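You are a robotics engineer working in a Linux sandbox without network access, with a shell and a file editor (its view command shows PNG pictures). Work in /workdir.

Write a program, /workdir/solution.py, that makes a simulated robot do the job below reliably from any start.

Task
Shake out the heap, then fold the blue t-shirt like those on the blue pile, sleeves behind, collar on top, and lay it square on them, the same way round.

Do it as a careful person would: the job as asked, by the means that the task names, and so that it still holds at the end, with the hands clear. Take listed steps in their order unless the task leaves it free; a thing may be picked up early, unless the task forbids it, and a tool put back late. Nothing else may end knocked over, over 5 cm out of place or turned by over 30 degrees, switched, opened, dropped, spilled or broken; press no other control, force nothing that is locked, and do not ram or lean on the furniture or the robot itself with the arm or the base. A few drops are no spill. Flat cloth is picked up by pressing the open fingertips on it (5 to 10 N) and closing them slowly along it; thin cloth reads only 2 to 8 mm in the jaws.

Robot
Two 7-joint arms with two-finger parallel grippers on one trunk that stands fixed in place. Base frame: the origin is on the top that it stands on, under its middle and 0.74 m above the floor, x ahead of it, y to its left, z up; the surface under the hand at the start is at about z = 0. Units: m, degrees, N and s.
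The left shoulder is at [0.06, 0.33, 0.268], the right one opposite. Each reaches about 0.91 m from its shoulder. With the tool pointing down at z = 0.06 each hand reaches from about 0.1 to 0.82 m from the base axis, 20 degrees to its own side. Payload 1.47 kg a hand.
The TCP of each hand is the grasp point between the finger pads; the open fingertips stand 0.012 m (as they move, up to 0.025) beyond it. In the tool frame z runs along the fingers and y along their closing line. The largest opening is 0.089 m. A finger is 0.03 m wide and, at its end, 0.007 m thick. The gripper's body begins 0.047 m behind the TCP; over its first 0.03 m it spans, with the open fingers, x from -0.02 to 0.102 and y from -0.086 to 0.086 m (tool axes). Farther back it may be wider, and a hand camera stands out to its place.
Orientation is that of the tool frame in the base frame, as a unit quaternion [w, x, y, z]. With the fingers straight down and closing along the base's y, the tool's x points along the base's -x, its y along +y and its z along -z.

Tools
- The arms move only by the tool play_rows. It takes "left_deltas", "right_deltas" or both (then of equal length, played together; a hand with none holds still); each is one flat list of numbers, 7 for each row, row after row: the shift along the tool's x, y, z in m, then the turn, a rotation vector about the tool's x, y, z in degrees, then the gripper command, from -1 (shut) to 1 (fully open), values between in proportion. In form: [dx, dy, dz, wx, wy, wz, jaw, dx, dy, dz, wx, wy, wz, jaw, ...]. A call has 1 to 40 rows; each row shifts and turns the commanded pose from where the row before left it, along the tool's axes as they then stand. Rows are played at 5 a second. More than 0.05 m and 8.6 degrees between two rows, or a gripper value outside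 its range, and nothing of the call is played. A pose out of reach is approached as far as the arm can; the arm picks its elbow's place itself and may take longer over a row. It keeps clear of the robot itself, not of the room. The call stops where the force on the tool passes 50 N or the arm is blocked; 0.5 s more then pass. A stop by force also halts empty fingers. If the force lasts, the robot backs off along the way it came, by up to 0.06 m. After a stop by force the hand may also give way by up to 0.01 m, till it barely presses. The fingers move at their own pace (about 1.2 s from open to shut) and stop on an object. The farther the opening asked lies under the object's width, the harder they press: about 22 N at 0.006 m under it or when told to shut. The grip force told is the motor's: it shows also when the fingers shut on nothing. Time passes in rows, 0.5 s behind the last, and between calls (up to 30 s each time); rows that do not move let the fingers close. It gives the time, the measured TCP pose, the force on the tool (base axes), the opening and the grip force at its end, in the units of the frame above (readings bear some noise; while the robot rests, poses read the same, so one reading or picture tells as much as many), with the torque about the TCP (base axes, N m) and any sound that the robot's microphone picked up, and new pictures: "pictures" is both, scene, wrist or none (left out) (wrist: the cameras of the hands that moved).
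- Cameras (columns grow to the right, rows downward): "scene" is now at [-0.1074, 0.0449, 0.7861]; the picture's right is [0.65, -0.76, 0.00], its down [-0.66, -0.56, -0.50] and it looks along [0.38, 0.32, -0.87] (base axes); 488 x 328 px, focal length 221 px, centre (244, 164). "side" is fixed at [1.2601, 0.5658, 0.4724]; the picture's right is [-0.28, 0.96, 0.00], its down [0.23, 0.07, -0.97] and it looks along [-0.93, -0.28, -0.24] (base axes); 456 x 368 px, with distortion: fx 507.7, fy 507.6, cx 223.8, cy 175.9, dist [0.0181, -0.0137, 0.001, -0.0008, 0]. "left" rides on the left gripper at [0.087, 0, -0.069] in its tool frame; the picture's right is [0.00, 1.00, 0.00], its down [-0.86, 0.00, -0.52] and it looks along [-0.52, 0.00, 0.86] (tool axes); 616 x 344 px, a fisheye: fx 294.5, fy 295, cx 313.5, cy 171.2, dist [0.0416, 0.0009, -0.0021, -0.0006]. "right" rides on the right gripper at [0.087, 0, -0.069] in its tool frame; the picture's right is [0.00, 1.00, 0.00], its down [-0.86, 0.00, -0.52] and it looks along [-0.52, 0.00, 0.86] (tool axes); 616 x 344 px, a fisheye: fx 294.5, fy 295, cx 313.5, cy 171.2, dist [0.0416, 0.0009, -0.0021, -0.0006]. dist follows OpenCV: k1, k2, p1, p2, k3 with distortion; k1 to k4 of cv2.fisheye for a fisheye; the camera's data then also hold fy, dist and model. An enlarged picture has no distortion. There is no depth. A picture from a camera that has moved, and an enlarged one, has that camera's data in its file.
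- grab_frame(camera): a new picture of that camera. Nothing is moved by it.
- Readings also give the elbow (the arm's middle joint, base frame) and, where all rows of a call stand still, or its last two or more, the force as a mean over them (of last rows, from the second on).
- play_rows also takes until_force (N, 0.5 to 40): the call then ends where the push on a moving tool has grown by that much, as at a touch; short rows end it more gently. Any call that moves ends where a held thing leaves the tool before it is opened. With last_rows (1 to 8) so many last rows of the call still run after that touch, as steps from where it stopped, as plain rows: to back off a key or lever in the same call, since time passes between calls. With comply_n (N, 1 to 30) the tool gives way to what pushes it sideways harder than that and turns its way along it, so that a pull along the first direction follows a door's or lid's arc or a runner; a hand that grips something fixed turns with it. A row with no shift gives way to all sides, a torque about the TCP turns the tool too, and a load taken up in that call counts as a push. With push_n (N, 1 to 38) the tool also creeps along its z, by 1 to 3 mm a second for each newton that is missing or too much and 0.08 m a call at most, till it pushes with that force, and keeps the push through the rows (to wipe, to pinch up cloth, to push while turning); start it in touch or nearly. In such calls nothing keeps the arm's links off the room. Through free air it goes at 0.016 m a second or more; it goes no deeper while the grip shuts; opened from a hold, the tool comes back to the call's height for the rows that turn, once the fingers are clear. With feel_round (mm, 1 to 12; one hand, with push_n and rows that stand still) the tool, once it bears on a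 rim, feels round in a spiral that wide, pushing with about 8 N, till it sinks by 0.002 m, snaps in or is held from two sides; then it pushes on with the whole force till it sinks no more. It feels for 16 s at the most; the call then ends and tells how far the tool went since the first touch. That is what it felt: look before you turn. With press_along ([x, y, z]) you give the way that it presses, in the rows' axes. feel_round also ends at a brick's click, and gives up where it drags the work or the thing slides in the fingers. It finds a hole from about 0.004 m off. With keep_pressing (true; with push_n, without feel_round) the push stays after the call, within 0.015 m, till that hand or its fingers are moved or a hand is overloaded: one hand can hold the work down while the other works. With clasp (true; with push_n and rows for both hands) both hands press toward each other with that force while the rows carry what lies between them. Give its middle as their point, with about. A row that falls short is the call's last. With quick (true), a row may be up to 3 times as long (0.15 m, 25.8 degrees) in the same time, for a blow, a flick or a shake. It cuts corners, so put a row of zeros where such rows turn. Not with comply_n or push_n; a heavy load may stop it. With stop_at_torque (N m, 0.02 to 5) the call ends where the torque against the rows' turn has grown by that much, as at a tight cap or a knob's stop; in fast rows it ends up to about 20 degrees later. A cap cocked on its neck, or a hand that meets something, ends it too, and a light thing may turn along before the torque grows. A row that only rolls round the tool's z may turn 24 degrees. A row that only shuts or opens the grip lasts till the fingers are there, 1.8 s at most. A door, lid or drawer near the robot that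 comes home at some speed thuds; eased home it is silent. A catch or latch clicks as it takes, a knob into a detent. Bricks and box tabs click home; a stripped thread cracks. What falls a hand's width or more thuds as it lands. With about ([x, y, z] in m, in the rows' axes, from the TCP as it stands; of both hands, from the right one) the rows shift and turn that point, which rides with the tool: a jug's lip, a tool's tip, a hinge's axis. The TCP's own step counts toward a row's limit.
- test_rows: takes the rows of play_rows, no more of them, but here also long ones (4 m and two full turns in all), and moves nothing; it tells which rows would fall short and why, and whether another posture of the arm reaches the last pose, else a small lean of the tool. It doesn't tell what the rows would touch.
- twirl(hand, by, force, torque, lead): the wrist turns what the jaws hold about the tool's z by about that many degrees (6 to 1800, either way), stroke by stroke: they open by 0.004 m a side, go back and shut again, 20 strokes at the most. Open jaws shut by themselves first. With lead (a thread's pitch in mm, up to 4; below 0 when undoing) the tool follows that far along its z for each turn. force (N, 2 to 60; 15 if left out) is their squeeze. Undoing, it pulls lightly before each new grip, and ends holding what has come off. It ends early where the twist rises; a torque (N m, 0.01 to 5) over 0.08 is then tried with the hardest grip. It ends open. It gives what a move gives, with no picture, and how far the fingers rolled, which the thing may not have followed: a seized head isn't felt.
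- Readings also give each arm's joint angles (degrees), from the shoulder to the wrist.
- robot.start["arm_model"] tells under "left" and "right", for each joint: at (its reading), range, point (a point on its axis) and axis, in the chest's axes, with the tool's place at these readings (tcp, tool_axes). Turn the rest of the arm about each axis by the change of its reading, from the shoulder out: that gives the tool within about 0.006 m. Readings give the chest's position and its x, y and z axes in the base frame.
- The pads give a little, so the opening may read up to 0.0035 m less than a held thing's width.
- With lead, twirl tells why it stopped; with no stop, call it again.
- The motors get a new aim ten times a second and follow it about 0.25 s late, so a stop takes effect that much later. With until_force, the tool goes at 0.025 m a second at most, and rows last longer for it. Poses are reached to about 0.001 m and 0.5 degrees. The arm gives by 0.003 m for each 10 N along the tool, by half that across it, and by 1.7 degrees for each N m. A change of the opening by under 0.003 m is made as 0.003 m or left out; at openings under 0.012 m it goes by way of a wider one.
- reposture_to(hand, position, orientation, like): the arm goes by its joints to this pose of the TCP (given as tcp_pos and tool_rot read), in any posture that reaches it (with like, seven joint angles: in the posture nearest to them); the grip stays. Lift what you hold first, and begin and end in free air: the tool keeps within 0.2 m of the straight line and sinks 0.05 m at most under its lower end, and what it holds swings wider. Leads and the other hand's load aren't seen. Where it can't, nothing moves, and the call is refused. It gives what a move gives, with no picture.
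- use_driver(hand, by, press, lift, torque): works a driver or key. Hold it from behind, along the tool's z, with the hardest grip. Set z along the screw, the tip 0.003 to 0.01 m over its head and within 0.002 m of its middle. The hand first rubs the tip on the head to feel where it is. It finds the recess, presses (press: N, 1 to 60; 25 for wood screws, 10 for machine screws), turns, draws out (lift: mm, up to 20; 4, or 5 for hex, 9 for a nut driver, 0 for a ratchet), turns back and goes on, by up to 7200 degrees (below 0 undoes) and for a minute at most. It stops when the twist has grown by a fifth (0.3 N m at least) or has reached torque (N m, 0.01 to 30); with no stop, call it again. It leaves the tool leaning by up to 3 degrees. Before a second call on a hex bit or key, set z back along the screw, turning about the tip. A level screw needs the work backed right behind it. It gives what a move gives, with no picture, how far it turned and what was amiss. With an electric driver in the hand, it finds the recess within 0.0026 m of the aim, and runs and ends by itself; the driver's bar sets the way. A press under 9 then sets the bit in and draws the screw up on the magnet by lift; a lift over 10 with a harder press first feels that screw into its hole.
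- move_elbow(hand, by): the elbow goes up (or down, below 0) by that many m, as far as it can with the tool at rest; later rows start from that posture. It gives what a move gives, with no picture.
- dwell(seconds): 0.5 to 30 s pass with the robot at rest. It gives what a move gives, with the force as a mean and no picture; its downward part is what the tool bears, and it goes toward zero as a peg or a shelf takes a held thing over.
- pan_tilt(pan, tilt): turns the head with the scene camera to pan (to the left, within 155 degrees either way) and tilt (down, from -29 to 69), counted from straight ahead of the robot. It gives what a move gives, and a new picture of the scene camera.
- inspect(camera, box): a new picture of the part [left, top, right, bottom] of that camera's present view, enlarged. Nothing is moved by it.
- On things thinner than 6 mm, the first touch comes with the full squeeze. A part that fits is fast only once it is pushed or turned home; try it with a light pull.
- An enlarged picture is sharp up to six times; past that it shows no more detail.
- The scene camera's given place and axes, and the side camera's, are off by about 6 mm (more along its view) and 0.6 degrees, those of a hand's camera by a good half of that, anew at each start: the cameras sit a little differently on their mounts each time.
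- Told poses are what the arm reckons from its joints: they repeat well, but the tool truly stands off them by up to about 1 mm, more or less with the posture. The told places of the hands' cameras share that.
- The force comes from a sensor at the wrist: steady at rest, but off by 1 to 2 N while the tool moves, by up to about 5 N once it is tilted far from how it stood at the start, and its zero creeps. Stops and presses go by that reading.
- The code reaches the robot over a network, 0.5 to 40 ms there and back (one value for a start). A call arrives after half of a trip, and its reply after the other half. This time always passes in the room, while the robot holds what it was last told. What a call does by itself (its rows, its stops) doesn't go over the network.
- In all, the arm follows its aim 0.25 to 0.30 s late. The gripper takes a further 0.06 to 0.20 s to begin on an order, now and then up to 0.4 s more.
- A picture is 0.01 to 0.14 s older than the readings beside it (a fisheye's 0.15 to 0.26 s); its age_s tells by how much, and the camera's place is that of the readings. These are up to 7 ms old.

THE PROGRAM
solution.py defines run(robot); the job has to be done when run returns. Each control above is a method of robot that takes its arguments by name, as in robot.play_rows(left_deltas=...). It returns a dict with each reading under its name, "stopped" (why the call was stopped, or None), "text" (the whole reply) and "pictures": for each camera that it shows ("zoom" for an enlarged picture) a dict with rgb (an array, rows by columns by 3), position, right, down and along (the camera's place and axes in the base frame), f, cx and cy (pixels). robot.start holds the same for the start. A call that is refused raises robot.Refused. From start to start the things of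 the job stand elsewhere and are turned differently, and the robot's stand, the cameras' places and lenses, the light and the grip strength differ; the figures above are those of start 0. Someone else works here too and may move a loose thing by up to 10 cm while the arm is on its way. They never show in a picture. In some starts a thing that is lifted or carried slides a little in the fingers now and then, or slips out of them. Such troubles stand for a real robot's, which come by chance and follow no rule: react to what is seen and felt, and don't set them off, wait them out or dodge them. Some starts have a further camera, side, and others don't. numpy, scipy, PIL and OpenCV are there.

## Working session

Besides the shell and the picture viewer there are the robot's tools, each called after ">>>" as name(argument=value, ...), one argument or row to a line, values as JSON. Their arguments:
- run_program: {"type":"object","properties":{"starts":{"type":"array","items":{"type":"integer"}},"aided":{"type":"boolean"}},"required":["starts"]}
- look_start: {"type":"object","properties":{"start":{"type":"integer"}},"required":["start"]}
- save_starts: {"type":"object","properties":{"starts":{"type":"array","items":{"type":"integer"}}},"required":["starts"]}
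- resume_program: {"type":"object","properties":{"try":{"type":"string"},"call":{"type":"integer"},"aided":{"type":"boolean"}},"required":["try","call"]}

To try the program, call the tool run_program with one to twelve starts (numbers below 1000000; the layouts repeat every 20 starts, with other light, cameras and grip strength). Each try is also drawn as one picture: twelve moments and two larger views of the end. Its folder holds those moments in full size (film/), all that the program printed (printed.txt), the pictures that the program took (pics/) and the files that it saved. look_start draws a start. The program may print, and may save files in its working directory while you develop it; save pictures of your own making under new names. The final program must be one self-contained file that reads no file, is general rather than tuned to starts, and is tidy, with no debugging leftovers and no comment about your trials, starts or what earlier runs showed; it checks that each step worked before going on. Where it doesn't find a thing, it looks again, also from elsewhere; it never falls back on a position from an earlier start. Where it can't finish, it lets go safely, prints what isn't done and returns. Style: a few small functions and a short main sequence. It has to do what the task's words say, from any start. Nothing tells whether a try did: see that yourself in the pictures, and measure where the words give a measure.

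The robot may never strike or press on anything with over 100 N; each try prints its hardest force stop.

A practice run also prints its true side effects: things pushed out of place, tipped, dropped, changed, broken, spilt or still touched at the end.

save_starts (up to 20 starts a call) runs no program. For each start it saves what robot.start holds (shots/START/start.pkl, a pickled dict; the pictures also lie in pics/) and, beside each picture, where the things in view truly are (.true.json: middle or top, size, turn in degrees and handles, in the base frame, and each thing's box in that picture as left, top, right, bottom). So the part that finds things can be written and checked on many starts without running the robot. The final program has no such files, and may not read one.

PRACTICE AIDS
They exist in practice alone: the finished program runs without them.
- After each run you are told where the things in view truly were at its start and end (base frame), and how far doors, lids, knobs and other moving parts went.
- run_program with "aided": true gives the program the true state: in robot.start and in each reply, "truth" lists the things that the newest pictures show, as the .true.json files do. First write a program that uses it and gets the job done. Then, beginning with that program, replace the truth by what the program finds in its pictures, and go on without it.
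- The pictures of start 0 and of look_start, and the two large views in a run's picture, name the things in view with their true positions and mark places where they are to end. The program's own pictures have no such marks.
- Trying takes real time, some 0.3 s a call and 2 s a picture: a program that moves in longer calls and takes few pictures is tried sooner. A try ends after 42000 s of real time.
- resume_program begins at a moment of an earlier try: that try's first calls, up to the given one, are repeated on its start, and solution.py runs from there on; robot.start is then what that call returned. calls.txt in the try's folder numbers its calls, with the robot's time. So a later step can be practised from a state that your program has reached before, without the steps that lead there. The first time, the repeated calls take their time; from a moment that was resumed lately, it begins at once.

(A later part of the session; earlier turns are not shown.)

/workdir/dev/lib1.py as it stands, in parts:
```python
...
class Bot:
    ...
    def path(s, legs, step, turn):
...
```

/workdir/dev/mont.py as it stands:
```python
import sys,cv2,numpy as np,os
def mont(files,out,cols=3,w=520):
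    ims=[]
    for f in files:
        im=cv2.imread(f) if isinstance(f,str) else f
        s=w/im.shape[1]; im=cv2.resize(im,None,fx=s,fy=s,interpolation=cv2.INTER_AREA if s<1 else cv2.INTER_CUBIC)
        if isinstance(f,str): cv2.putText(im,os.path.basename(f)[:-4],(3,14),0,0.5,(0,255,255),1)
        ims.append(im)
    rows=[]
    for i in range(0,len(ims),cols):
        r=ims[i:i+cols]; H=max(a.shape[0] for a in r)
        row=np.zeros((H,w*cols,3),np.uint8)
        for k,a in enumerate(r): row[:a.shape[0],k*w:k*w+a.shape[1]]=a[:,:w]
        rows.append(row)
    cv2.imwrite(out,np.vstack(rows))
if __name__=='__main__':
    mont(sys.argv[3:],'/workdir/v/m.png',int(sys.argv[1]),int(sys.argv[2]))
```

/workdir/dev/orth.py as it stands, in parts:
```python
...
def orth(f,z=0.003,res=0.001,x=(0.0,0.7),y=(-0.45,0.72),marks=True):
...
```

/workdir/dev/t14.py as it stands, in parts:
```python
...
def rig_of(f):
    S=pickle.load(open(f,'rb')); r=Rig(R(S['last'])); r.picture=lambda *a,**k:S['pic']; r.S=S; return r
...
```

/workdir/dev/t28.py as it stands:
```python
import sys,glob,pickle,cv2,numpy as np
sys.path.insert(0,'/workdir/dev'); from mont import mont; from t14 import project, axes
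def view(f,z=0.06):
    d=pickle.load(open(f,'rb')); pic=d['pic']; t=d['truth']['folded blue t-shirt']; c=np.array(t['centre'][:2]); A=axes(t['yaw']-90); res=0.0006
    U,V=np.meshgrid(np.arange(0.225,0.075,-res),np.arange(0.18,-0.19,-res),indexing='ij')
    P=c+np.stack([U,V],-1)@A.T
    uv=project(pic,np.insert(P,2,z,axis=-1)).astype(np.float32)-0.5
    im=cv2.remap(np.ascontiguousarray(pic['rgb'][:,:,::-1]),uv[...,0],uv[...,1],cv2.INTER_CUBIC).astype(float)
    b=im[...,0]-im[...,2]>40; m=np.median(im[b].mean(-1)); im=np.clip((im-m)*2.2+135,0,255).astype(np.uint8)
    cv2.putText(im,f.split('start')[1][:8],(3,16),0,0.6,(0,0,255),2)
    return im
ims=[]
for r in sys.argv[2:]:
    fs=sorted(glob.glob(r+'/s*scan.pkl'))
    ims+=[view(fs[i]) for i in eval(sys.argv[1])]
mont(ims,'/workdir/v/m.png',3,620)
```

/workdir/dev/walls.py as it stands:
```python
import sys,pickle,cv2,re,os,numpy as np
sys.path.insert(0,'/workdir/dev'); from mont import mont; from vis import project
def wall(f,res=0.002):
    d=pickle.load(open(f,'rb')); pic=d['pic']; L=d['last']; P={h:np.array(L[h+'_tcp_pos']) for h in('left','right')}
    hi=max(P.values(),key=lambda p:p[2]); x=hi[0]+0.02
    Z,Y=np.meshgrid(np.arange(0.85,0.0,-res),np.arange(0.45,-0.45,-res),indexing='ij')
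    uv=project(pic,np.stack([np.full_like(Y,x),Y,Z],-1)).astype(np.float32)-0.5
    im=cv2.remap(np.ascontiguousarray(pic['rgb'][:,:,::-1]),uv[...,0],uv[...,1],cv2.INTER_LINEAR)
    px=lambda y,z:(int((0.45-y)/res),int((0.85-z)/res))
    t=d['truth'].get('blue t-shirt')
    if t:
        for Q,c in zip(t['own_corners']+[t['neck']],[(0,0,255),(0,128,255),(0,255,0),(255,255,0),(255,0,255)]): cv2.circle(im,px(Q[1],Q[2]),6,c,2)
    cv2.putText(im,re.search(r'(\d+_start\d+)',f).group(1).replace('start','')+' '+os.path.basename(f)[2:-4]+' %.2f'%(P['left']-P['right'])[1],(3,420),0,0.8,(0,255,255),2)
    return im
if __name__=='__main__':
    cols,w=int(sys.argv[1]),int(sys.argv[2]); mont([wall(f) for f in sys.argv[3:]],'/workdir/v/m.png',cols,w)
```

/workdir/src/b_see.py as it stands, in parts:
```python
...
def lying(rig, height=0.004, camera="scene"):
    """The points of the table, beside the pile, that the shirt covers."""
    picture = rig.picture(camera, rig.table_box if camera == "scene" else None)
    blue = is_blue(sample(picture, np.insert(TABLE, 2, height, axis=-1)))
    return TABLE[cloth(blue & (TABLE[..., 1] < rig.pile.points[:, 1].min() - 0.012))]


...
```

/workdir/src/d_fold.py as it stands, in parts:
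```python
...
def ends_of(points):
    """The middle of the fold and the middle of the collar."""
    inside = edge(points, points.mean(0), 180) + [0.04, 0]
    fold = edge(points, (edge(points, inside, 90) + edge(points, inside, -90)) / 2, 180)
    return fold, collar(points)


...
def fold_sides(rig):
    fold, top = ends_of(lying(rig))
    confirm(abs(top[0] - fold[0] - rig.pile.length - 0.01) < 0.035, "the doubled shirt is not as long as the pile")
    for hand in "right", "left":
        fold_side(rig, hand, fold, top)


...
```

View /workdir/v/m.png

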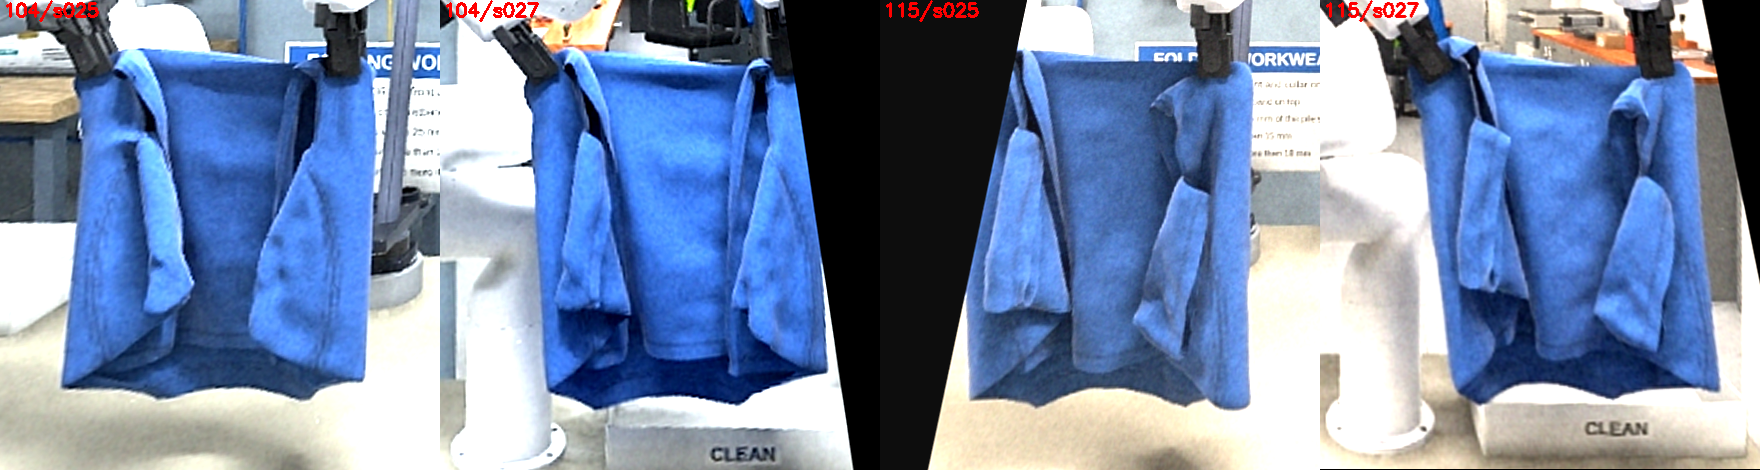

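```bash
cd /workdir && for r in runs/022_* runs/023_*; do awk -v r=$r '/snap.*trail/{s=s" "$6$7} /^spread/{s=""} /^trail.*slack=0.235/{match($0,/depth=[0-9.]+/); d=substr($0,RSTART,RLENGTH); match($0,/height=[0-9.]+/); h=substr($0,RSTART,RLENGTH);match($0,/beyond=[0-9.]+/); b=substr($0,RSTART,RLENGTH); t=d" "h" "b" "s} /^halve/{print substr(r,6), t, $5,$6,$7,$8}' $r/log.txt; done; echo; grep -A12 "fold_sides t" runs/023_start100/log.txt | cut -c1-330 | head -50
```

```text
022_start81 depth=0.663 height=0.428 beyond=0.668  [0.53,-0.014, more=0.064 fold=[0.186,-0.002] span=0.408 yaw=-2.291
022_start83 depth=0.656 height=0.421 beyond=0.668  [0.559,-0.02, more=0.059 fold=[0.207,0.007] span=0.426 yaw=-4.574
022_start84 depth=0.605 height=0.487 beyond=0.669  [0.613,0.004, [0.616,0.005, [0.618,0.008, [0.596,0.007, [0.56,0.007, more=-0.001 fold=[0.211,-0.018] span=0.410 yaw=4.574
022_start94 depth=0.652 height=0.417 beyond=0.670  [0.551,-0.02, more=0.076 fold=[0.216,0.002] span=0.413 yaw=-3.053
023_start100 depth=0.653 height=0.418 beyond=0.670  [0.542,-0.055, more=0.082 fold=[0.207,-0.012] span=0.409 yaw=-6.466
023_start101 depth=0.652 height=0.417 beyond=0.668  [0.539,-0.004, more=0.074 fold=[0.193,-0.003] span=0.408 yaw=0.000
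023_start102 depth=0.661 height=0.426 beyond=0.667  [0.52,0.004, more=0.044 fold=[0.176,0.005] span=0.404 yaw=0.000
023_start103 depth=0.655 height=0.420 beyond=0.670  [0.552,-0.029, more=0.071 fold=[0.207,-0.008] span=0.419 yaw=-3.814
023_start104 depth=0.668 height=0.433 beyond=0.670  [0.548,0.018, more=0.050 fold=[0.199,0.016] span=0.411 yaw=-0.382
023_start105 depth=0.657 height=0.422 beyond=0.665  [0.543,-0.034, more=0.074 fold=[0.204,-0.019] span=0.417 yaw=-3.053
023_start106 depth=0.681 height=0.446 beyond=0.671  [0.509,-0.019, more=-0.003 fold=[0.159,-0.0] span=0.407 yaw=-2.291
023_start108 depth=0.653 height=0.418 beyond=0.668  [0.567,-0.045, more=0.068 fold=[0.23,-0.018] span=0.406 yaw=-4.574
023_start110 depth=0.680 height=0.445 beyond=0.670  [0.506,-0.027, more=-0.005 fold=[0.162,-0.01] span=0.417 yaw=-2.672
023_start115 depth=0.656 height=0.421 beyond=0.668  [0.543,-0.041, more=0.077 fold=[0.201,-0.01] span=0.411 yaw=-5.332

  snap 17 fold_sides t=150.3 neck [0.563, -0.061, 0.002] top 0.029
ends_of t=150.3 w=0.0452,0.0452 ->([0.212,-0.02],[0.56,0.016]) inside=[0.252,-0.031] fold=[0.212,-0.02]
  snap 18 find t=150.3 neck [0.563, -0.061, 0.002] top 0.029
  force 0.007 6.200 0.007 6.500
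  force 0.006 4.300 0.007 6.700
pinch t=155.5 w=0.0036,0.0032 ->True
  flipped carry right [-39, -17, 111, 146, -5, 49, 68]
  flipped let_go right [-39, -16, 110, 146, -5, 49, 68]
  flipped let_go right [-34, 20, 112, 135, -33, 80, 91]
  flipped park right [-91, 78, 133, 113, -58, 122, 16]
  reposture left 165.900
  reposture right 170.000
  snap 19 find t=170.0 neck [0.562, -0.067, 0.002] top 0.04
--
fold_sides t=175.2 w=0.0032,0.0132 ->None fold=[0.212,-0.02] top=[0.56,0.016] hand=left
dangle t=175.2 w=0.0032,0.0132 ->None hand=left
ABORT _ 175.200
wall 5007.167
```

```bash
cd /workdir && grep -A9 "snap 19 find" runs/023_start100/log.txt | cut -c1-500; cat dev/t20.py; for r in runs/023_*; do echo $r $(grep -E "flipped" $r/log.txt | awk '{print $2"-"$3}' | uniq | tr '\n' ' '); done; cat dev/kin.py
```

```text
  snap 19 find t=170.0 neck [0.562, -0.067, 0.002] top 0.04
  short pinch left 0.009 [0.271,0.199,0.002] [2, -18, 40, 175, 25, 20, 28]
  short pinch right 0.009 [0.384,0.211,0.003] [33, 52, 31, 81, -17, 56, 56]
  force 0.000 11.300 0.002 8.800
  TEXT time: 175.2 left_tcp_pos: [0.2739, 0.2057, 0.0292] left_tool_rot: [-0.003, 0.994, 0.103, 0.027] left_force: [1.3, 1.3, 10.2] left_torque: [-0.5, 0.28, 0.27] left_grip_width: 0.0032 left_grasp_force: 27.4 left_joint angles: [3.6, -19.4, 38.0, 174.6, 26.8, 21.1, 26.9] left_elbow: [0.0, 0.3011, 0.558] 
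  STOP pinch stopped in row 1 (left hand): the force on the tool passed its limit at 55 N (the readings are from after the stop) (hand on the other arm); left [0.275,0.206,0.005] [4, -19, 38, 175, 27, 21, 27] right [0.387,0.209,0.006] [32, 52, 31, 82, -17, 55, 56]
MISS pinch pinch stopped in row 1 (left hand): the force on the tool passed its limit at 55 N (the readings are from after the stop) (hand on the other arm); 175.200 0.003 0.013
pinch t=175.2 w=0.0032,0.0132 ->None
fold_sides t=175.2 w=0.0032,0.0132 ->None fold=[0.212,-0.02] top=[0.56,0.016] hand=left
dangle t=175.2 w=0.0032,0.0132 ->None hand=left
import sys,pickle,numpy as np; sys.path.insert(0,'/workdir/dev'); import mock,kin
from t14 import *
S=pickle.load(open('/workdir/shots/0/start.pkl','rb')); m=mock.Mock(S,None)
N=['base','upper','fore','wrist','hand','bar','cam','finger']
def gap(goals):
    A={}
    for h,g in goals.items():
        q,e=m.ik(h,g.tip-g.rot.apply([0,0,FINGER]),g.rot,np.array([30 if h=='left' else -70,-19,0,120,0,80,-40.]))
        P,T,pts,_=kin.fk(h,q,True); A[h]=[(pts[0]*[1,1,0],pts[0],.063),(pts[0],pts[3],.055),(pts[3],pts[5],.05),(pts[5],pts[6],.045),(pts[6],P-T[:,2]*.08,.045),(P-T[:,2]*.06-T[:,1]*.065,P-T[:,2]*.06+T[:,1]*.065,.022),(P-T[:,2]*.07,P-T[:,2]*.07+T[:,0]*.09,.022),(P-T[:,2]*.05,P+T[:,2]*.01,.016)]; A[h+'q']=np.round(q).astype(int).tolist()
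    return sorted((round(mock.segd(a,b,c,e)-r-t,3),N[i],N[j]) for i,(a,b,r) in enumerate(A['left']) for j,(c,e,t) in enumerate(A['right']))[:2],A['leftq'],A['rightq']
if __name__=='__main__':
  for c in (0.351,0.483),(0.352,0.54):
    for z in 0.435,0.385:
      for ll,rl in [((0,0),(0,25)),((-25,0),(0,25)),((0,0),(-15,25)),((-20,0),(-20,25)),((0,15),(-15,25))]:
        print(c,z,ll,rl,*gap({'left':pose('left',[c[0]-0.19,c[1]+0.105,z],90,ll),'right':pose('right',[c[0]-0.19,c[1]-0.115,z],90,rl)}))
runs/023_start100 carry-right let_go-right park-right
runs/023_start101 park-left carry-left let_go-left
runs/023_start102
runs/023_start103 carry-right let_go-right
runs/023_start104 carry-right let_go-right park-right
runs/023_start105
runs/023_start106 park-right
runs/023_start107
runs/023_start108 carry-left let_go-left
runs/023_start109 carry-right
runs/023_start110 carry-right let_go-right park-left carry-left let_go-left park-left
runs/023_start115
import numpy as np, pickle
from scipy.spatial.transform import Rotation as Rot
from scipy.optimize import least_squares
S=pickle.load(open('/workdir/shots/0/start.pkl','rb'))
def fk(h,q,full=False):
    m=S['arm_model'][h]; R=np.eye(3); t=np.zeros(3); pts=[]; axs=[]
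    for p,a,d in zip(np.array(m['point']),np.array(m['axis']),np.radians(np.array(q)-m['at'])):
        pts.append(R@p+t+[0,0,0.268]); axs.append(R@a)
        Q=Rot.from_rotvec(a/np.linalg.norm(a)*d).as_matrix()
        t=t+R@(p-Q@p); R=R@Q
    P=R@m['tcp']+t+[0,0,0.268]; T=R@np.array(m['tool_axes']).T
    return (P,T,np.array(pts),np.array(axs)) if full else (P,T)
if __name__=='__main__':
    np.set_printoptions(precision=4,suppress=True)
    for h in ('left','right'):
        P,T,pts,axs=fk(h,np.zeros(7),True); print(h,P,'\n',T,'\n',pts,'\n',axs)
    print(fk('left',[-43.9, -58.7, 53.9, 144.5, 44.1, 82.9, 164.3],True))
    print(fk('right',[67.6, -73.3, -41.5, 99.4, -57.8, 131.4, -173.1],True))
```

```bash
cd /workdir && cat dev/t14.py | head -30; cat dev/t17.py | head -30; cat > dev/t30.py <<'E'
import sys,glob; sys.path.insert(0,'/workdir/dev')
from t14 import *
import t17, orth, cv2
from mont import mont
ims=[]
for f in sorted(glob.glob('/workdir/runs/02[023]_*/s*fold_sides.pkl')):
    rig=t17.rig_of(f); rig.pile=t17.pile; pts=lying(rig); fold,top=ends_of(pts)[:2]
    im=orth.orth(f,x=(0.13,0.63),y=(-0.36,0.36),marks=False); px=lambda p:(int((0.36-p[1])*1000),int((0.63-p[0])*1000))
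    im=np.clip(im*1.25,0,255).astype(np.uint8)
    cv2.line(im,px(fold),px(top),(0,0,255),2); ims.append(im)
print(len(ims)); mont(ims,'/workdir/v/m.png',4,470)
E
python dev/t30.py
```

```text
import sys,pickle,glob,numpy as np
sys.path.insert(0,'/workdir/dev')
exec(''.join(open(f'/workdir/src/{n}.py').read() for n in('a_rig','b_see','c_unfold','d_fold')))
class R:
    def __init__(s,last): s.start=last
def rig_of(f):
    S=pickle.load(open(f,'rb')); r=Rig(R(S['last'])); r.picture=lambda *a,**k:S['pic']; r.S=S; return r
r3=lambda v:np.round(v,3).tolist()
if __name__=='__main__':
  for d in sorted(glob.glob('/workdir/runs/018_*')):
    r=rig_of(d+'/s003_main.pkl'); t=r.S['truth']['folded blue t-shirt']; s=stack_in(r.S['pic'],0.035)
    print(d[-7:],r3(s.centre-t['centre'][:2]),round(s.yaw-t['yaw']+90,1),r3([s.length,s.width]),r3((s.logo-s.centre)@axes(s.yaw)),round((s.way-s.yaw)%360,1),r3(far_edge(rig_of(d+'/s005_main.pkl').S['pic'])))
  for f in sorted(glob.glob('/workdir/runs/007_*/*spread.pkl')):
    r=rig_of(f); r.pile=s; r.table_edge=0.6; z=r.tip('left')[2]
    points,printed=hanging(r,HANDS); lowest=farthest(points,[0,-1]); corners={h:farthest(points,[0.6*SIDE[h],-1]) for h in HANDS}
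    blue=is_blue(sample(r.S['pic'],np.insert(WALL,0,r.tip('left')[0],axis=-1))); m=np.zeros(blue.shape,bool); m[tuple(np.round((points-WALL[0,0])/0.004).astype(int).T)]=1
    span=(r.now['left_tcp_pos'][1]-r.now['right_tcp_pos'][1])/0.93
    print(f[18:-11],kind_of_hold(span,z-lowest[1],lowest,corners),r3([span,r.span(),z-lowest[1],lowest[0]]),r3(corners['left']-corners['right']),(m&~blue).sum())
import sys,glob,re
sys.path.insert(0,'/workdir/dev'); from t14 import *
pile=stack_in(rig_of('/workdir/runs/018_start0/s003_main.pkl').S['pic'],0.035)
def sil(r):
    picture, grip = r.picture(), np.mean([r.tip(h) for h in HANDS], axis=0)
    wall = np.insert(WALL, 0, grip[0], axis=-1); rays = wall - picture["position"]
    behind = wall - rays * (wall[..., 2:] - 0.03) / np.minimum(rays[..., 2:], -1e-6)
    on_pile = (behind[..., :2] > pile.points.min(0) - 0.03).all(-1) & (behind[..., 0] < 0.6)
    colours = sample(picture, wall); blue=is_blue(colours)
    shirt = cloth(blue & ~on_pile, np.linalg.norm(WALL - grip[1:] + [0, 0.2], axis=-1) < 0.15)
    return colours,blue,shirt,grip
def role(r):
    t=r.S['truth']['blue t-shirt']; P=np.array(t['own_corners']+[t['neck']]); o=[]
    for h in HANDS:
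        d=np.linalg.norm(P-r.tip(h),axis=1); k=np.argmin(d[:4]); o.append(['H0','H1','T2','T3'][k]+'%02d'%(d[k]*100))
    return ' '.join(o)
if __name__=='__main__':
  for f in sorted(glob.glob('/workdir/runs/0[01][79]_*/*spread.pkl')+glob.glob('/workdir/runs/01[012]_*/*hemhold.pkl')):
    r=rig_of(f); colours,blue,shirt,grip=sil(r); P=WALL[shirt]-grip[1:]
    low=farthest(P,[0,-1]); c={h:farthest(P,[0.6*SIDE[h],-1]) for h in HANDS}; hem=c['left']-c['right']; w=np.linalg.norm(hem)
    uv=(P-c['right'])@axes(bearing(hem)); band=(uv[:,1]>0)&(uv[:,1]<0.2); ins=band&(uv[:,0]>0)&(uv[:,0]<w)
    fill=ins.sum()*16e-6/(w*0.2+1e-9); out=(band&~ins).sum()*16e-6/(w*0.2+1e-9); below=(uv[:,1]<0).sum()*16e-6/(w+1e-9)
    row=P[abs(P[:,1]+0.2)<0.04,0]
    inner=ndimage.binary_erosion(shirt,iterations=3); red=colours[...,1].astype(float); base=np.median(red[shirt])
    holes=inner&~blue; lab,n=ndimage.label(holes)
    print(f[14:-4].replace('_start','_').replace('/s','/')[:11].ljust(11),role(r),'sp%.2f d%.2f ly%5.2f|w%.2f t%4.0f f%.2f o%.2f b%.3f|cy%6.3f r%6.3f|h%3d n%d l%3d'%(r.span(),-low[1],low[0],w,bearing(hem),fill,out,below,P[:,0].mean(),row.mean(),holes.sum(),n,(inner&is_lime(colours)).sum()))
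14
```

View /workdir/v/m.png

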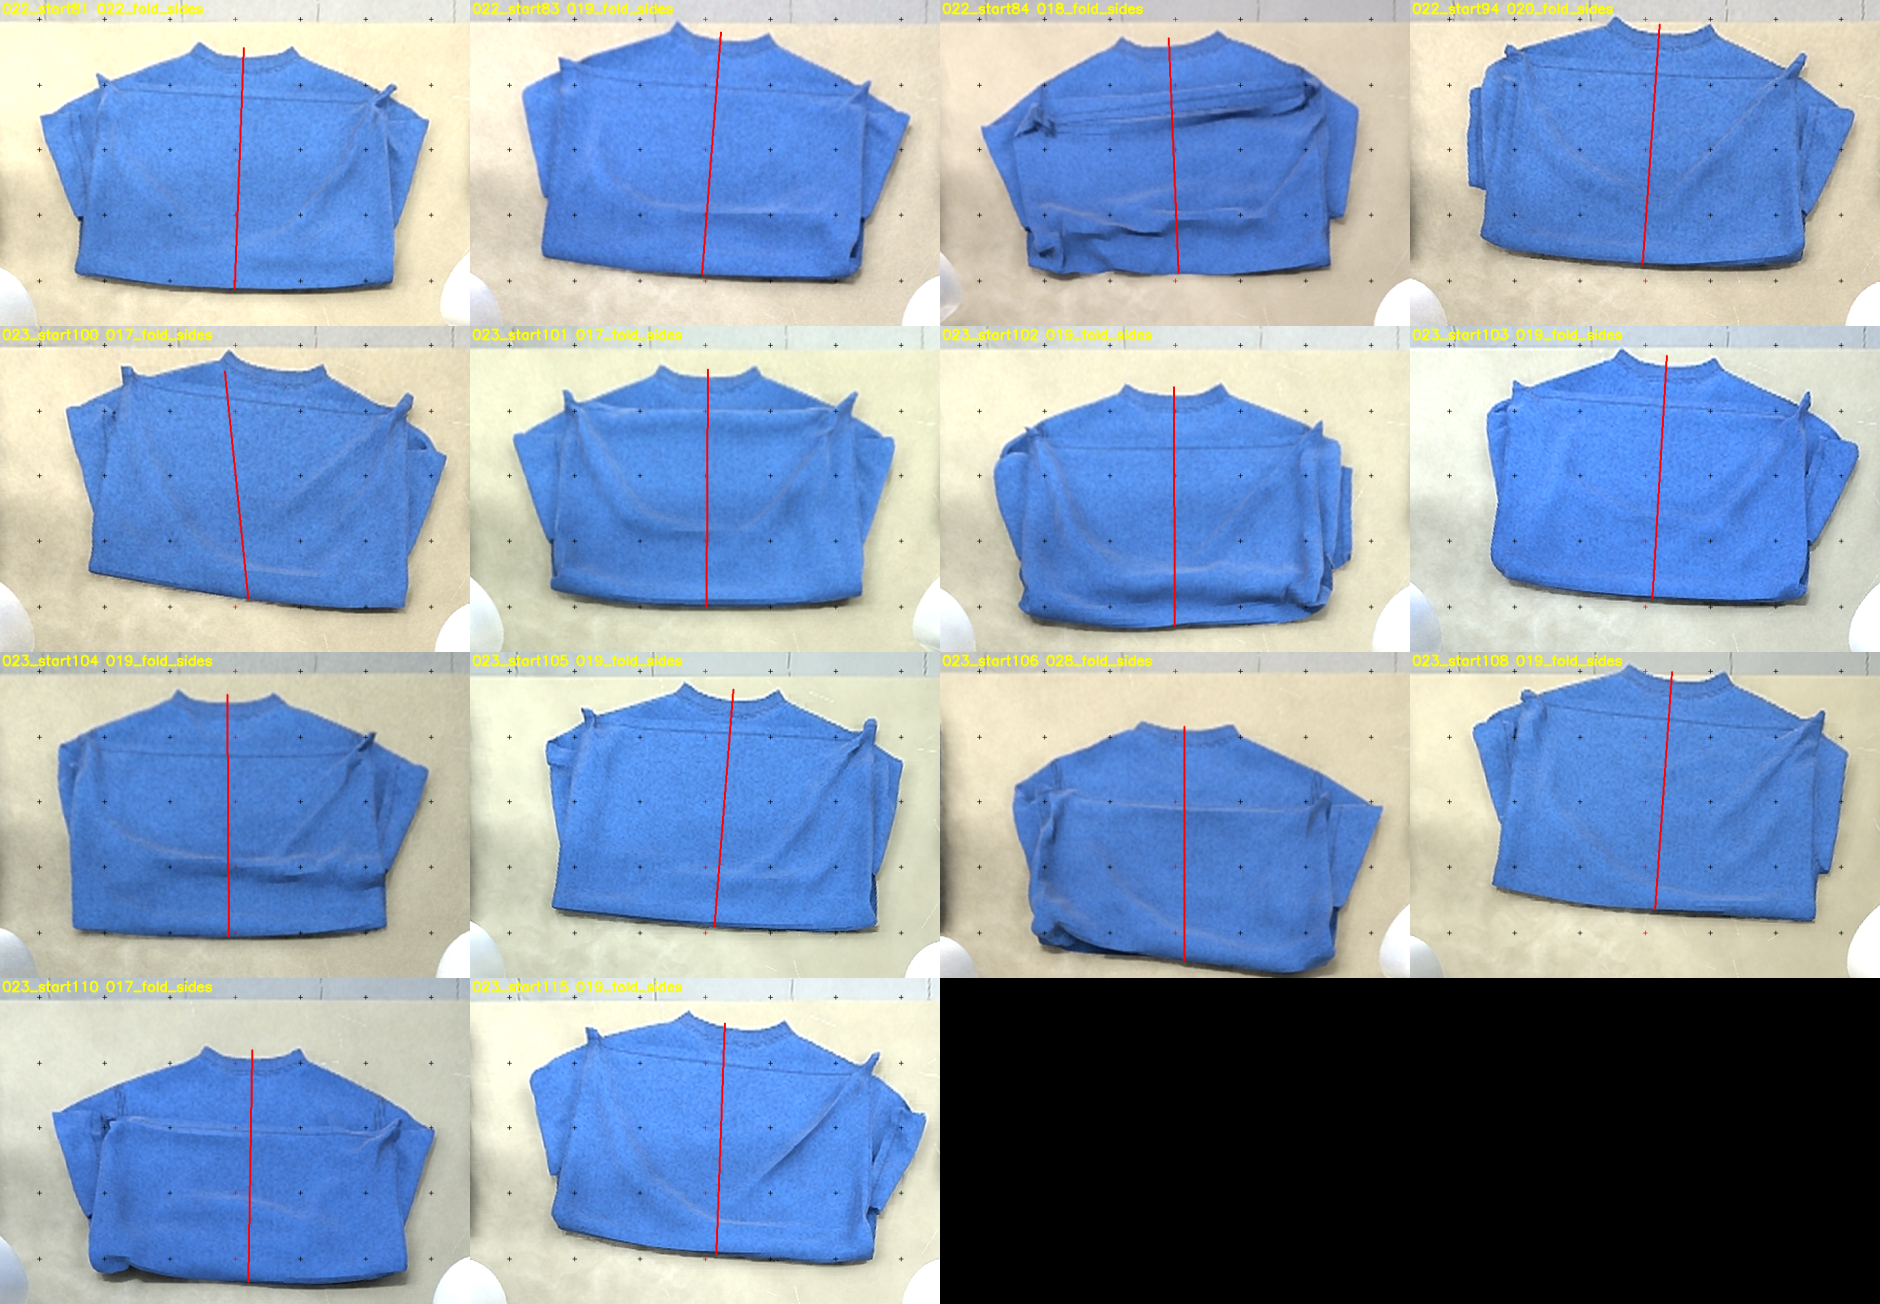

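```bash
cd /workdir && python dev/hmap.py 3 620 $(for r in 101 103 104 105 108 115; do ls runs/023_start$r/*scan.pkl | sed -n 5p; done)
```

```text
023_101/030 med65 p5 49 p95 79 p99 80 top84
023_103/032 med67 p5 50 p95 82 p99 89 top90
023_104/032 med62 p5 47 p95 77 p99 85 top98
023_105/032 med62 p5 47 p95 73 p99 77 top86
023_108/032 med55 p5 37 p95 67 p99 70 top82
023_115/032 med68 p5 53 p95 79 p99 82 top81
```

View /workdir/v/m.png

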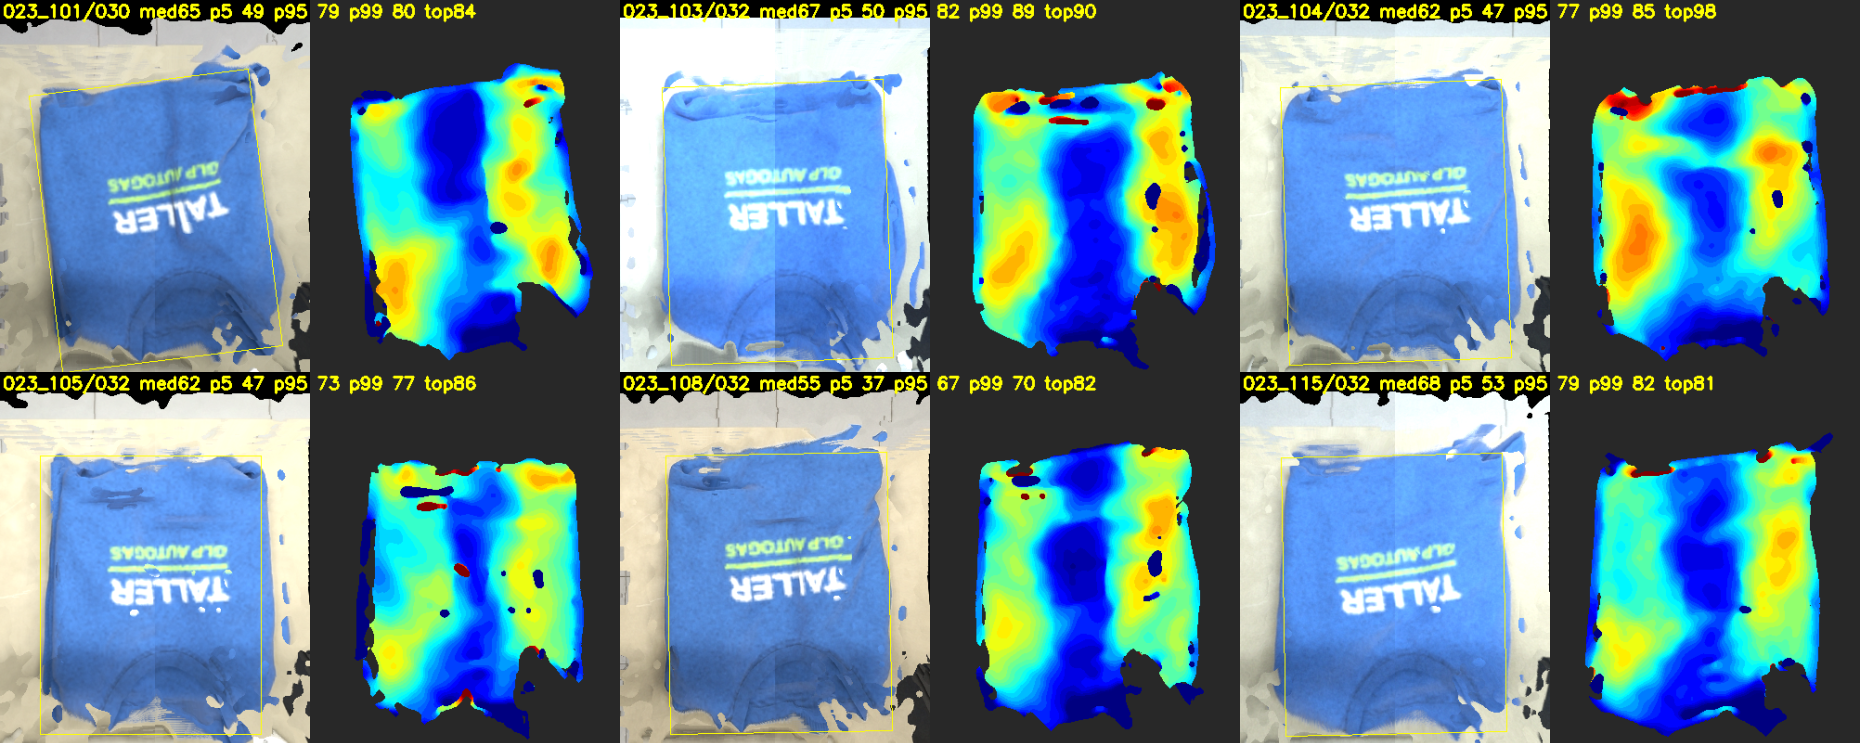

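```bash
cd /workdir && python dev/story.py runs/023_*; grep -h "yaw\b.*0.052\|90 - 8\|SIDE\[hand\], (14" runs/02[012]_start{62,0,80}/solution.py 2>/dev/null | head; grep -n "CORNER\|VARIANT\|GRIP" runs/022_start80/solution.py runs/020_start62/solution.py | cut -c1-220 | head -12; python dev/walls.py 6 300 runs/023_start107/s*spread.pkl runs/023_start109/s*spread.pkl runs/023_start106/s*spread.pkl
```

```text
100 V0 DR.79 <7:H002 T203 .67> lowR <9:H002 T300 .44> lowL <11:T201 T300 .64> [d.50 n0] corners <14:H101 H002 .41> [d.65 n0] HALVE@150 more0.082 yaw-6.4 flipped(carry right [-39,) flipped(let_go right [-39,) flipped(let_go right [-34,) flipped(park right [-91,) STOP(pinch stopped in) MISS(pinch:row 1 (left hand):@175) X3/13 FOLD_S@175 ABORT _ 175 wall 5007.1
101 V0 DR.80 <7:H002 T202 .70> lowR <9:H002 T301 .45> lowL <11:T200 T301 .64> [d.51 n0] corners <14:H101 H002 .41> [d.65 n0] HALVE@164 more0.074 yaw0.00 flipped(park left [-123,) flipped(carry left [-41,) flipped(let_go left [-41,) FOLD_S@197 TAKE_P@209 LIES_W@258[0.015,0.014] CHECK True ABORT _ 258 wall 6342.7
102 V1 short(carry right 0.020) DR.28 DL.64 <9:T200 H000 .67> lowR <11:T201 T300 .63> [d.47 n2] corners <16:H101 H002 .40> [d.66 n0] HALVE@144 more0.044 yaw0.00 FOLD_S@179 TAKE_P@193 LIES_W@246[0.022,0.055] CHECK False ABORT _ 246 wall 6377.9
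103 V1 DR.36 DL.79 <9:T300 H101 .73> lowL <11:T201 H101 .46> lowR <13:T201 T300 .61> [d.50 n0] corners <16:H101 H001 .42> [d.65 n0] HALVE@177 more0.071 yaw-3.8 flipped(carry right [-42,) flipped(let_go right [-42,) FOLD_S@206 TAKE_P@217 LIES_W@269[0.009,0.024] CHECK True ABORT _ 269 wall 6556.0
104 V1 short(carry right 0.021) DR.30 DL.69 <9:T200 H002 .69> lowR <11:T200 T301 .61> [d.46 n2] corners <16:H101 H001 .41> [d.66 n0] HALVE@145 more0.050 yaw-0.3 flipped(carry right [-45,) flipped(let_go right [-46,) flipped(let_go right [-32,) flipped(park right [-92,) FOLD_S@178 TAKE_P@190 LIES_W@240[0.009,0.012] CHECK True ABORT _ 240 wall 6217.7
105 V0 DR.43 DL.83 <9:T301 H104 .67> lowL <11:T201 H104 .37> lowR <13:T201 T300 .64> [d.50 n0] corners <16:H101 H002 .42> [d.65 n0] HALVE@166 more0.074 yaw-3.0 FOLD_S@194 TAKE_P@205 LIES_W@257[-0.002,0.012] CHECK True ABORT _ 257 wall 6457.9
106 V1 short(carry right 0.022) DR.29 DL.63 <9:H101 T314 .64> lowR <11:H101 H001 .40> [d.57 n2] corners <16:T228 T302 .40> [d.64 n0] corners <19:H100 H001 .36> [d.65 n0] corners <22:T213 T302 .43> [d.59 n0] corners <25:H101 H001 .41> [d.68 n0] HALVE@243 more-0.003 yaw-2.2 flipped(park right [-121,) FOLD_S@284 TAKE_P@296 LIES_W@347[0.014,0.011] CHECK True ABORT _ 347 wall 7253.2
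107 V0 DR.48 DL.57 DR.61 <11:H002 T223 .67> lowR <13:H002 H100 .34> lowR <15:H002 T226 .68> lowR <17:H002 T201 .71> ABORT _ 172 wall 5712.4
108 V1 short(carry right 0.019) DR.28 DL.72 <9:T200 H002 .71> lowR <11:T200 T300 .65> [d.47 n2] corners <16:H101 H002 .41> [d.65 n0] HALVE@148 more0.068 yaw-4.5 flipped(carry left [-53,) flipped(let_go left [-54,) FOLD_S@176 TAKE_P@187 LIES_W@239[0.017,0.007] CHECK True ABORT _ 239 wall 6344.8
109 V0 DR.41 DL.75 <9:T301 H101 .54> lowL <11:H002 H101 .27> lowL <13:T311 H101 .45> flipped(carry right [-98,) flipped(carry right [-110,) lowL <15:H004 H101 .36> lowR <17:H003 T302 .45> ABORT _ 167 wall 6160.7
110 V0 DR.80 <7:H002 T202 .71> lowR <9:H002 T300 .45> lowL <11:T201 T300 .63> [d.50 n0] corners <14:H101 H002 .42> [d.68 n0] HALVE@159 more-0.005 yaw-2.6 flipped(carry right [-32,) flipped(let_go right [-32,) flipped(park left [-117,) flipped(carry left [-39,) flipped(let_go left [-39,) flipped(let_go left [-26,) flipped(park left [-90,) FOLD_S@196 TAKE_P@207 LIES_W@258[-0.005,0.021] CHECK True ABORT _ 258 wall 6336.6
115 V0 short(carry right 0.022) DR.32 DL.74 <9:T200 H002 .70> lowR <11:T200 T300 .63> [d.46 n2] corners <16:H102 H002 .41> [d.65 n0] HALVE@149 more0.077 yaw-5.3 FOLD_S@176 TAKE_P@187 LIES_W@236[0.015,0.014] CHECK True ABORT _ 236 wall 6332.6
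                           90 - 8 * SIDE[hand], (14, 0), 0.05) for hand, side in sides.items()}
                           90 - 8 * SIDE[hand], (14, 0), 0.05) for hand, side in sides.items()}
runs/022_start80/solution.py:803:    YAWS["right"] = (98, 114)[v]; log("VARIANT", v); _get_ready(rig); log("PILE", *rig.pile[1:], rig.camera_error)
runs/020_start62/solution.py:748:    INSET["right"] = (0.035, 0.022)[v]; log("VARIANT", v); _get_ready(rig); log("PILE", *rig.pile[1:], rig.camera_error)
```

View /workdir/v/m.png

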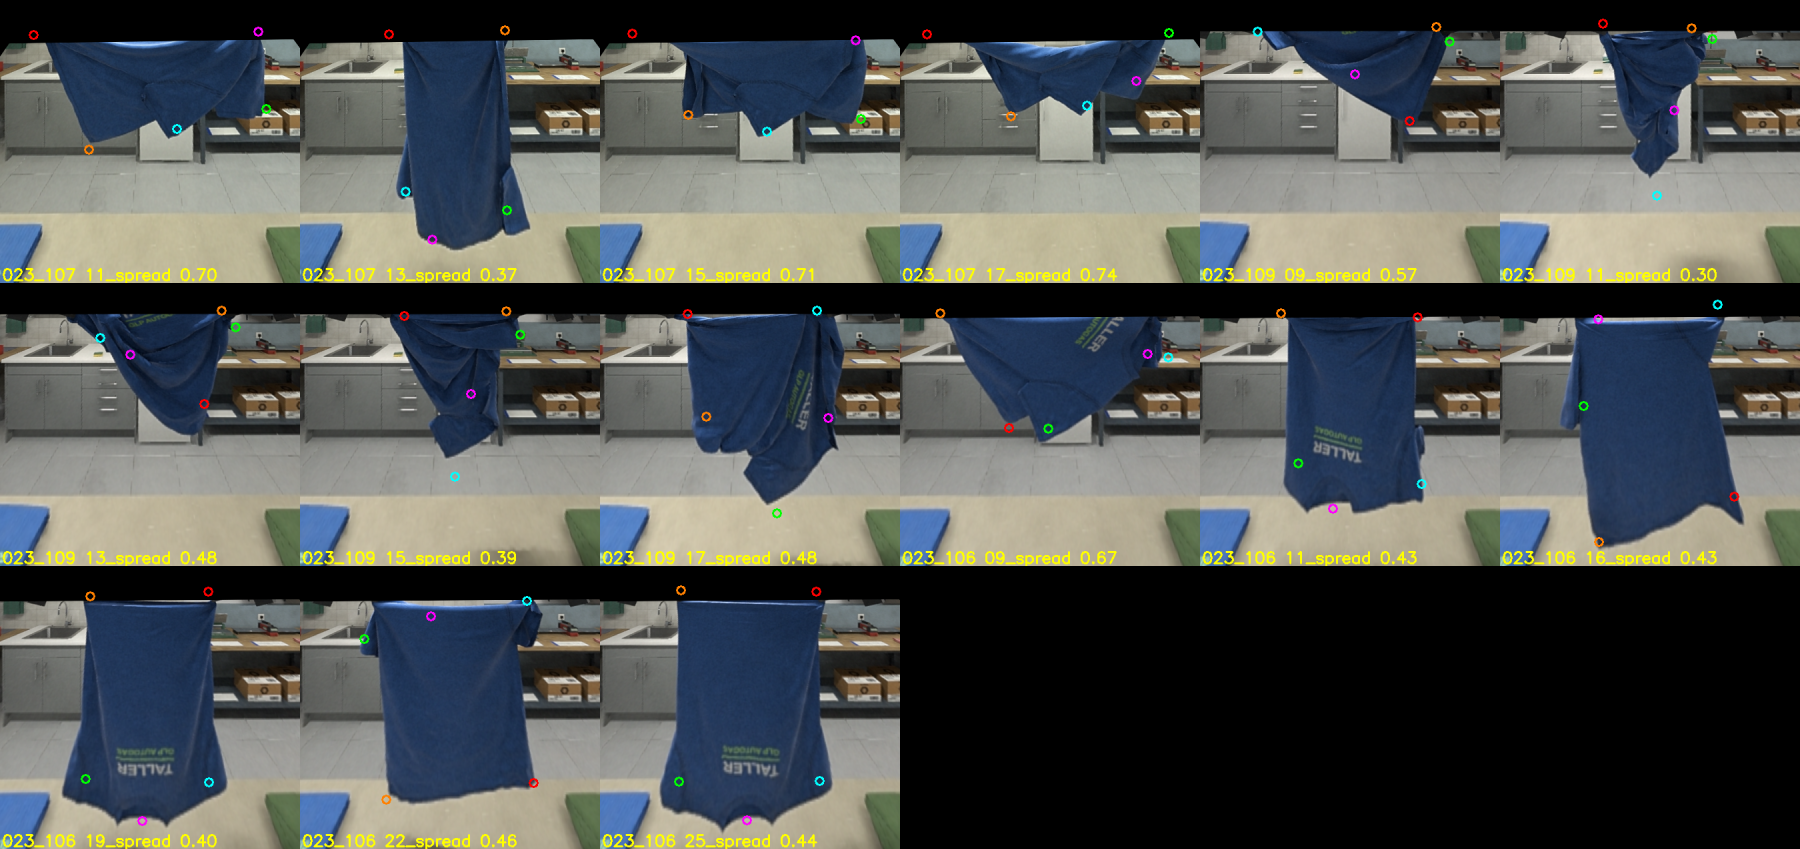

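```bash
cd /workdir && for r in 81 83 84 94; do echo $r $(grep VARIANT runs/022_start$r/log.txt) $(ls runs/022_start$r/*scan.pkl | wc -l); done; diff src_022/d_fold.py src/d_fold.py | cut -c1-200 | tail -40; python dev/t28.py "[0]" runs/022_start{81,83,84,94}
```

```text
81 VARIANT 1 4
83 VARIANT 0 4
84 VARIANT 1 4
94 VARIANT 1 0
54c54,55
<         return {each: pose(each, [*(edge(points, row, bearing(out)) - 0.012 * out), 0], yaw, (apart[each], 0), 0.04)
---
>         inset, width = 0.012 + 0.012 * attempt, 0.04 + 0.01 * attempt
>         return {each: pose(each, [*(edge(points, row, bearing(out)) - inset * out), 0], yaw, (apart[each], 0), width)
60c61,62
<         return pose(each, [*(spot - 2 * arm * part * out), 0.024 * part + 0.6 * arm * np.sin(angle)], yaw, (apart[each], 25 * side * part))
---
>         spot = spot + part * (0.012 * (each == hand) * ahead - 2 * arm * out)
>         return pose(each, [*spot, 0.024 * part + 0.6 * arm * np.sin(angle)], yaw, (apart[each], 25 * side * part))
76c78
< YAWS = {"left": 82, "right": 98}
---
> INSET = [0.035]
87,88c89,90
<         return {hand: pose(hand, [*(edge(points, side - [0, 0.035 * SIDE[hand]], 180) + [0.016, 0]), 0.008],
<                            YAWS[hand], (14, 0), 0.05) for hand, side in sides.items()}
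---
>         return {hand: pose(hand, [*(edge(points, side - [0, INSET[0] * SIDE[hand]], 180) + [0.019, 0]), 0.008],
>                            90 - 8 * SIDE[hand], (14, 0), 0.052) for hand, side in sides.items()}
104c106
<         spots = {hand: centre + axes(pile.yaw) @ [length / 2 - 0.03 - short, offsets[hand] - 0.006 + 0.003 * SIDE[hand]] for hand in HANDS}
---
>         spots = {hand: centre + axes(pile.yaw) @ [length / 2 - 0.04 - short, offsets[hand] - 0.009 + 0.008 * SIDE[hand]] for hand in HANDS}ls: cannot access 'runs/022_start94/*scan.pkl': No such file or directory
numpy/_core/fromnumeric.py:3860: RuntimeWarning: Mean of empty slice.
  return _methods._mean(a, axis=axis, dtype=dtype,
numpy/_core/_methods.py:144: RuntimeWarning: invalid value encountered in scalar divide
  ret = ret.dtype.type(ret / rcount)
/workdir/dev/t28.py:9: RuntimeWarning: invalid value encountered in cast
  b=im[...,0]-im[...,2]>40; m=np.median(im[b].mean(-1)); im=np.clip((im-m)*2.2+135,0,255).astype(np.uint8)
Traceback (most recent call last):
  File "/workdir/dev/t28.py", line 15, in <module>
    ims+=[view(fs[i]) for i in eval(sys.argv[1])]
               ~~^^^
IndexError: list index out of range
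```

View /workdir/v/m.png

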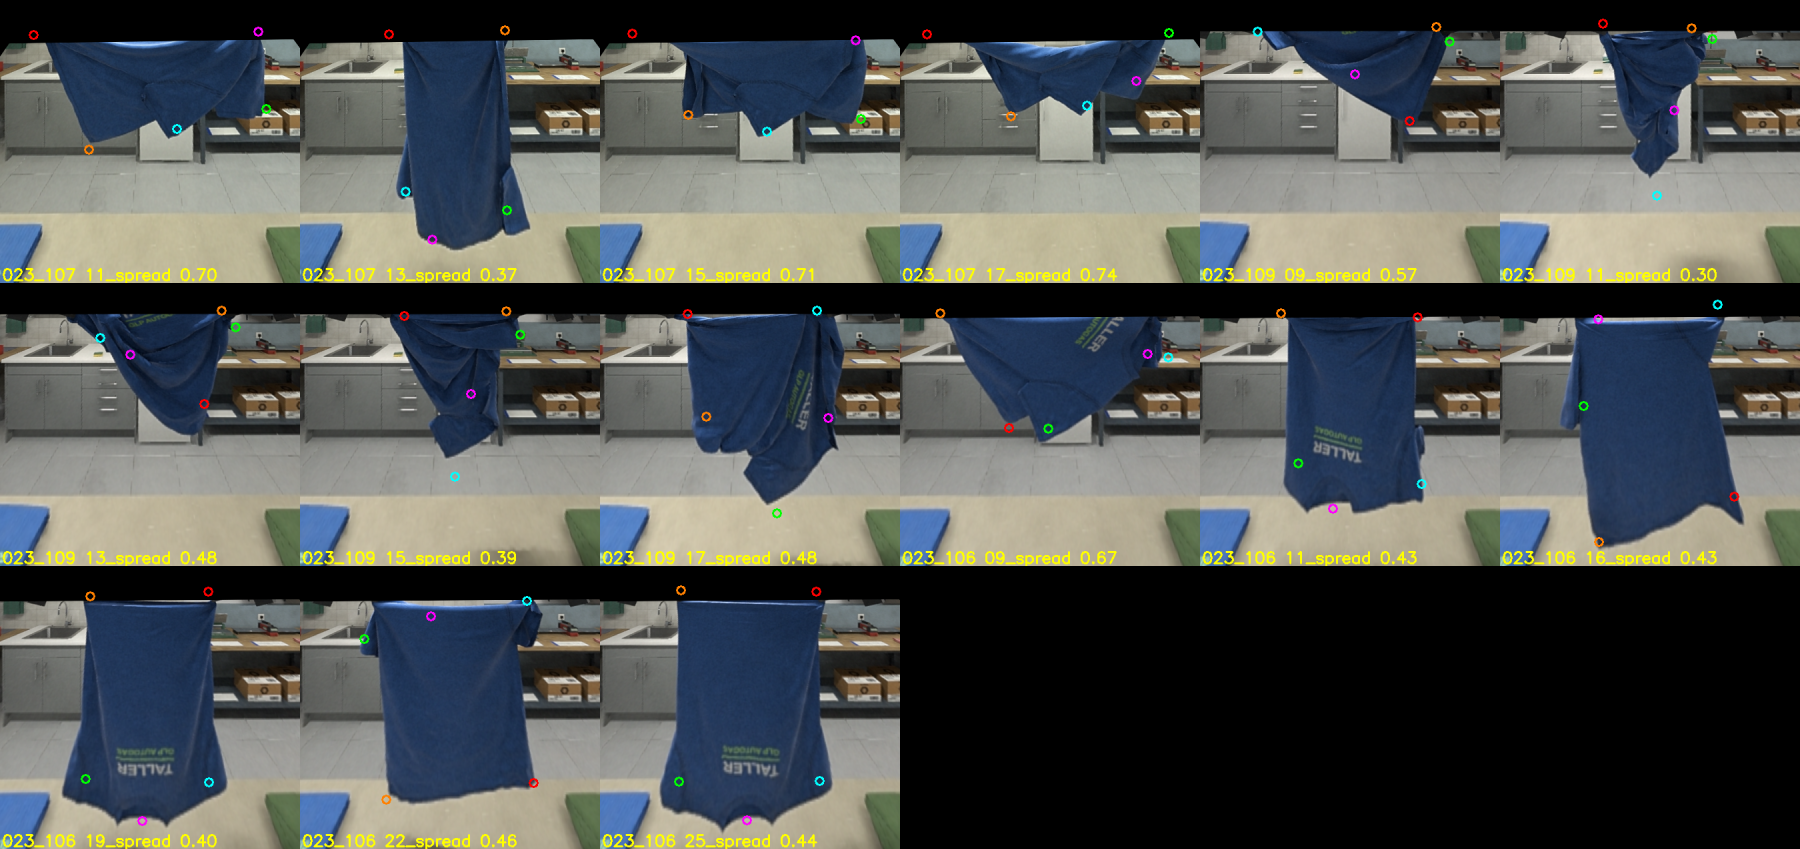

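```bash
cd /workdir && python dev/t28.py "[2]" runs/022_start{81,83,84} && cp v/m.png v/a.png && python dev/t22.py last runs/022_start{81,83,84} && python -c "
import cv2,numpy as np
a=cv2.imread('v/a.png');b=cv2.imread('v/m.png');a=cv2.resize(a,(b.shape[1],int(a.shape[0]*b.shape[1]/a.shape[1])));cv2.imwrite('v/m.png',np.vstack([a,b]))"
```

```text
(no output)
```

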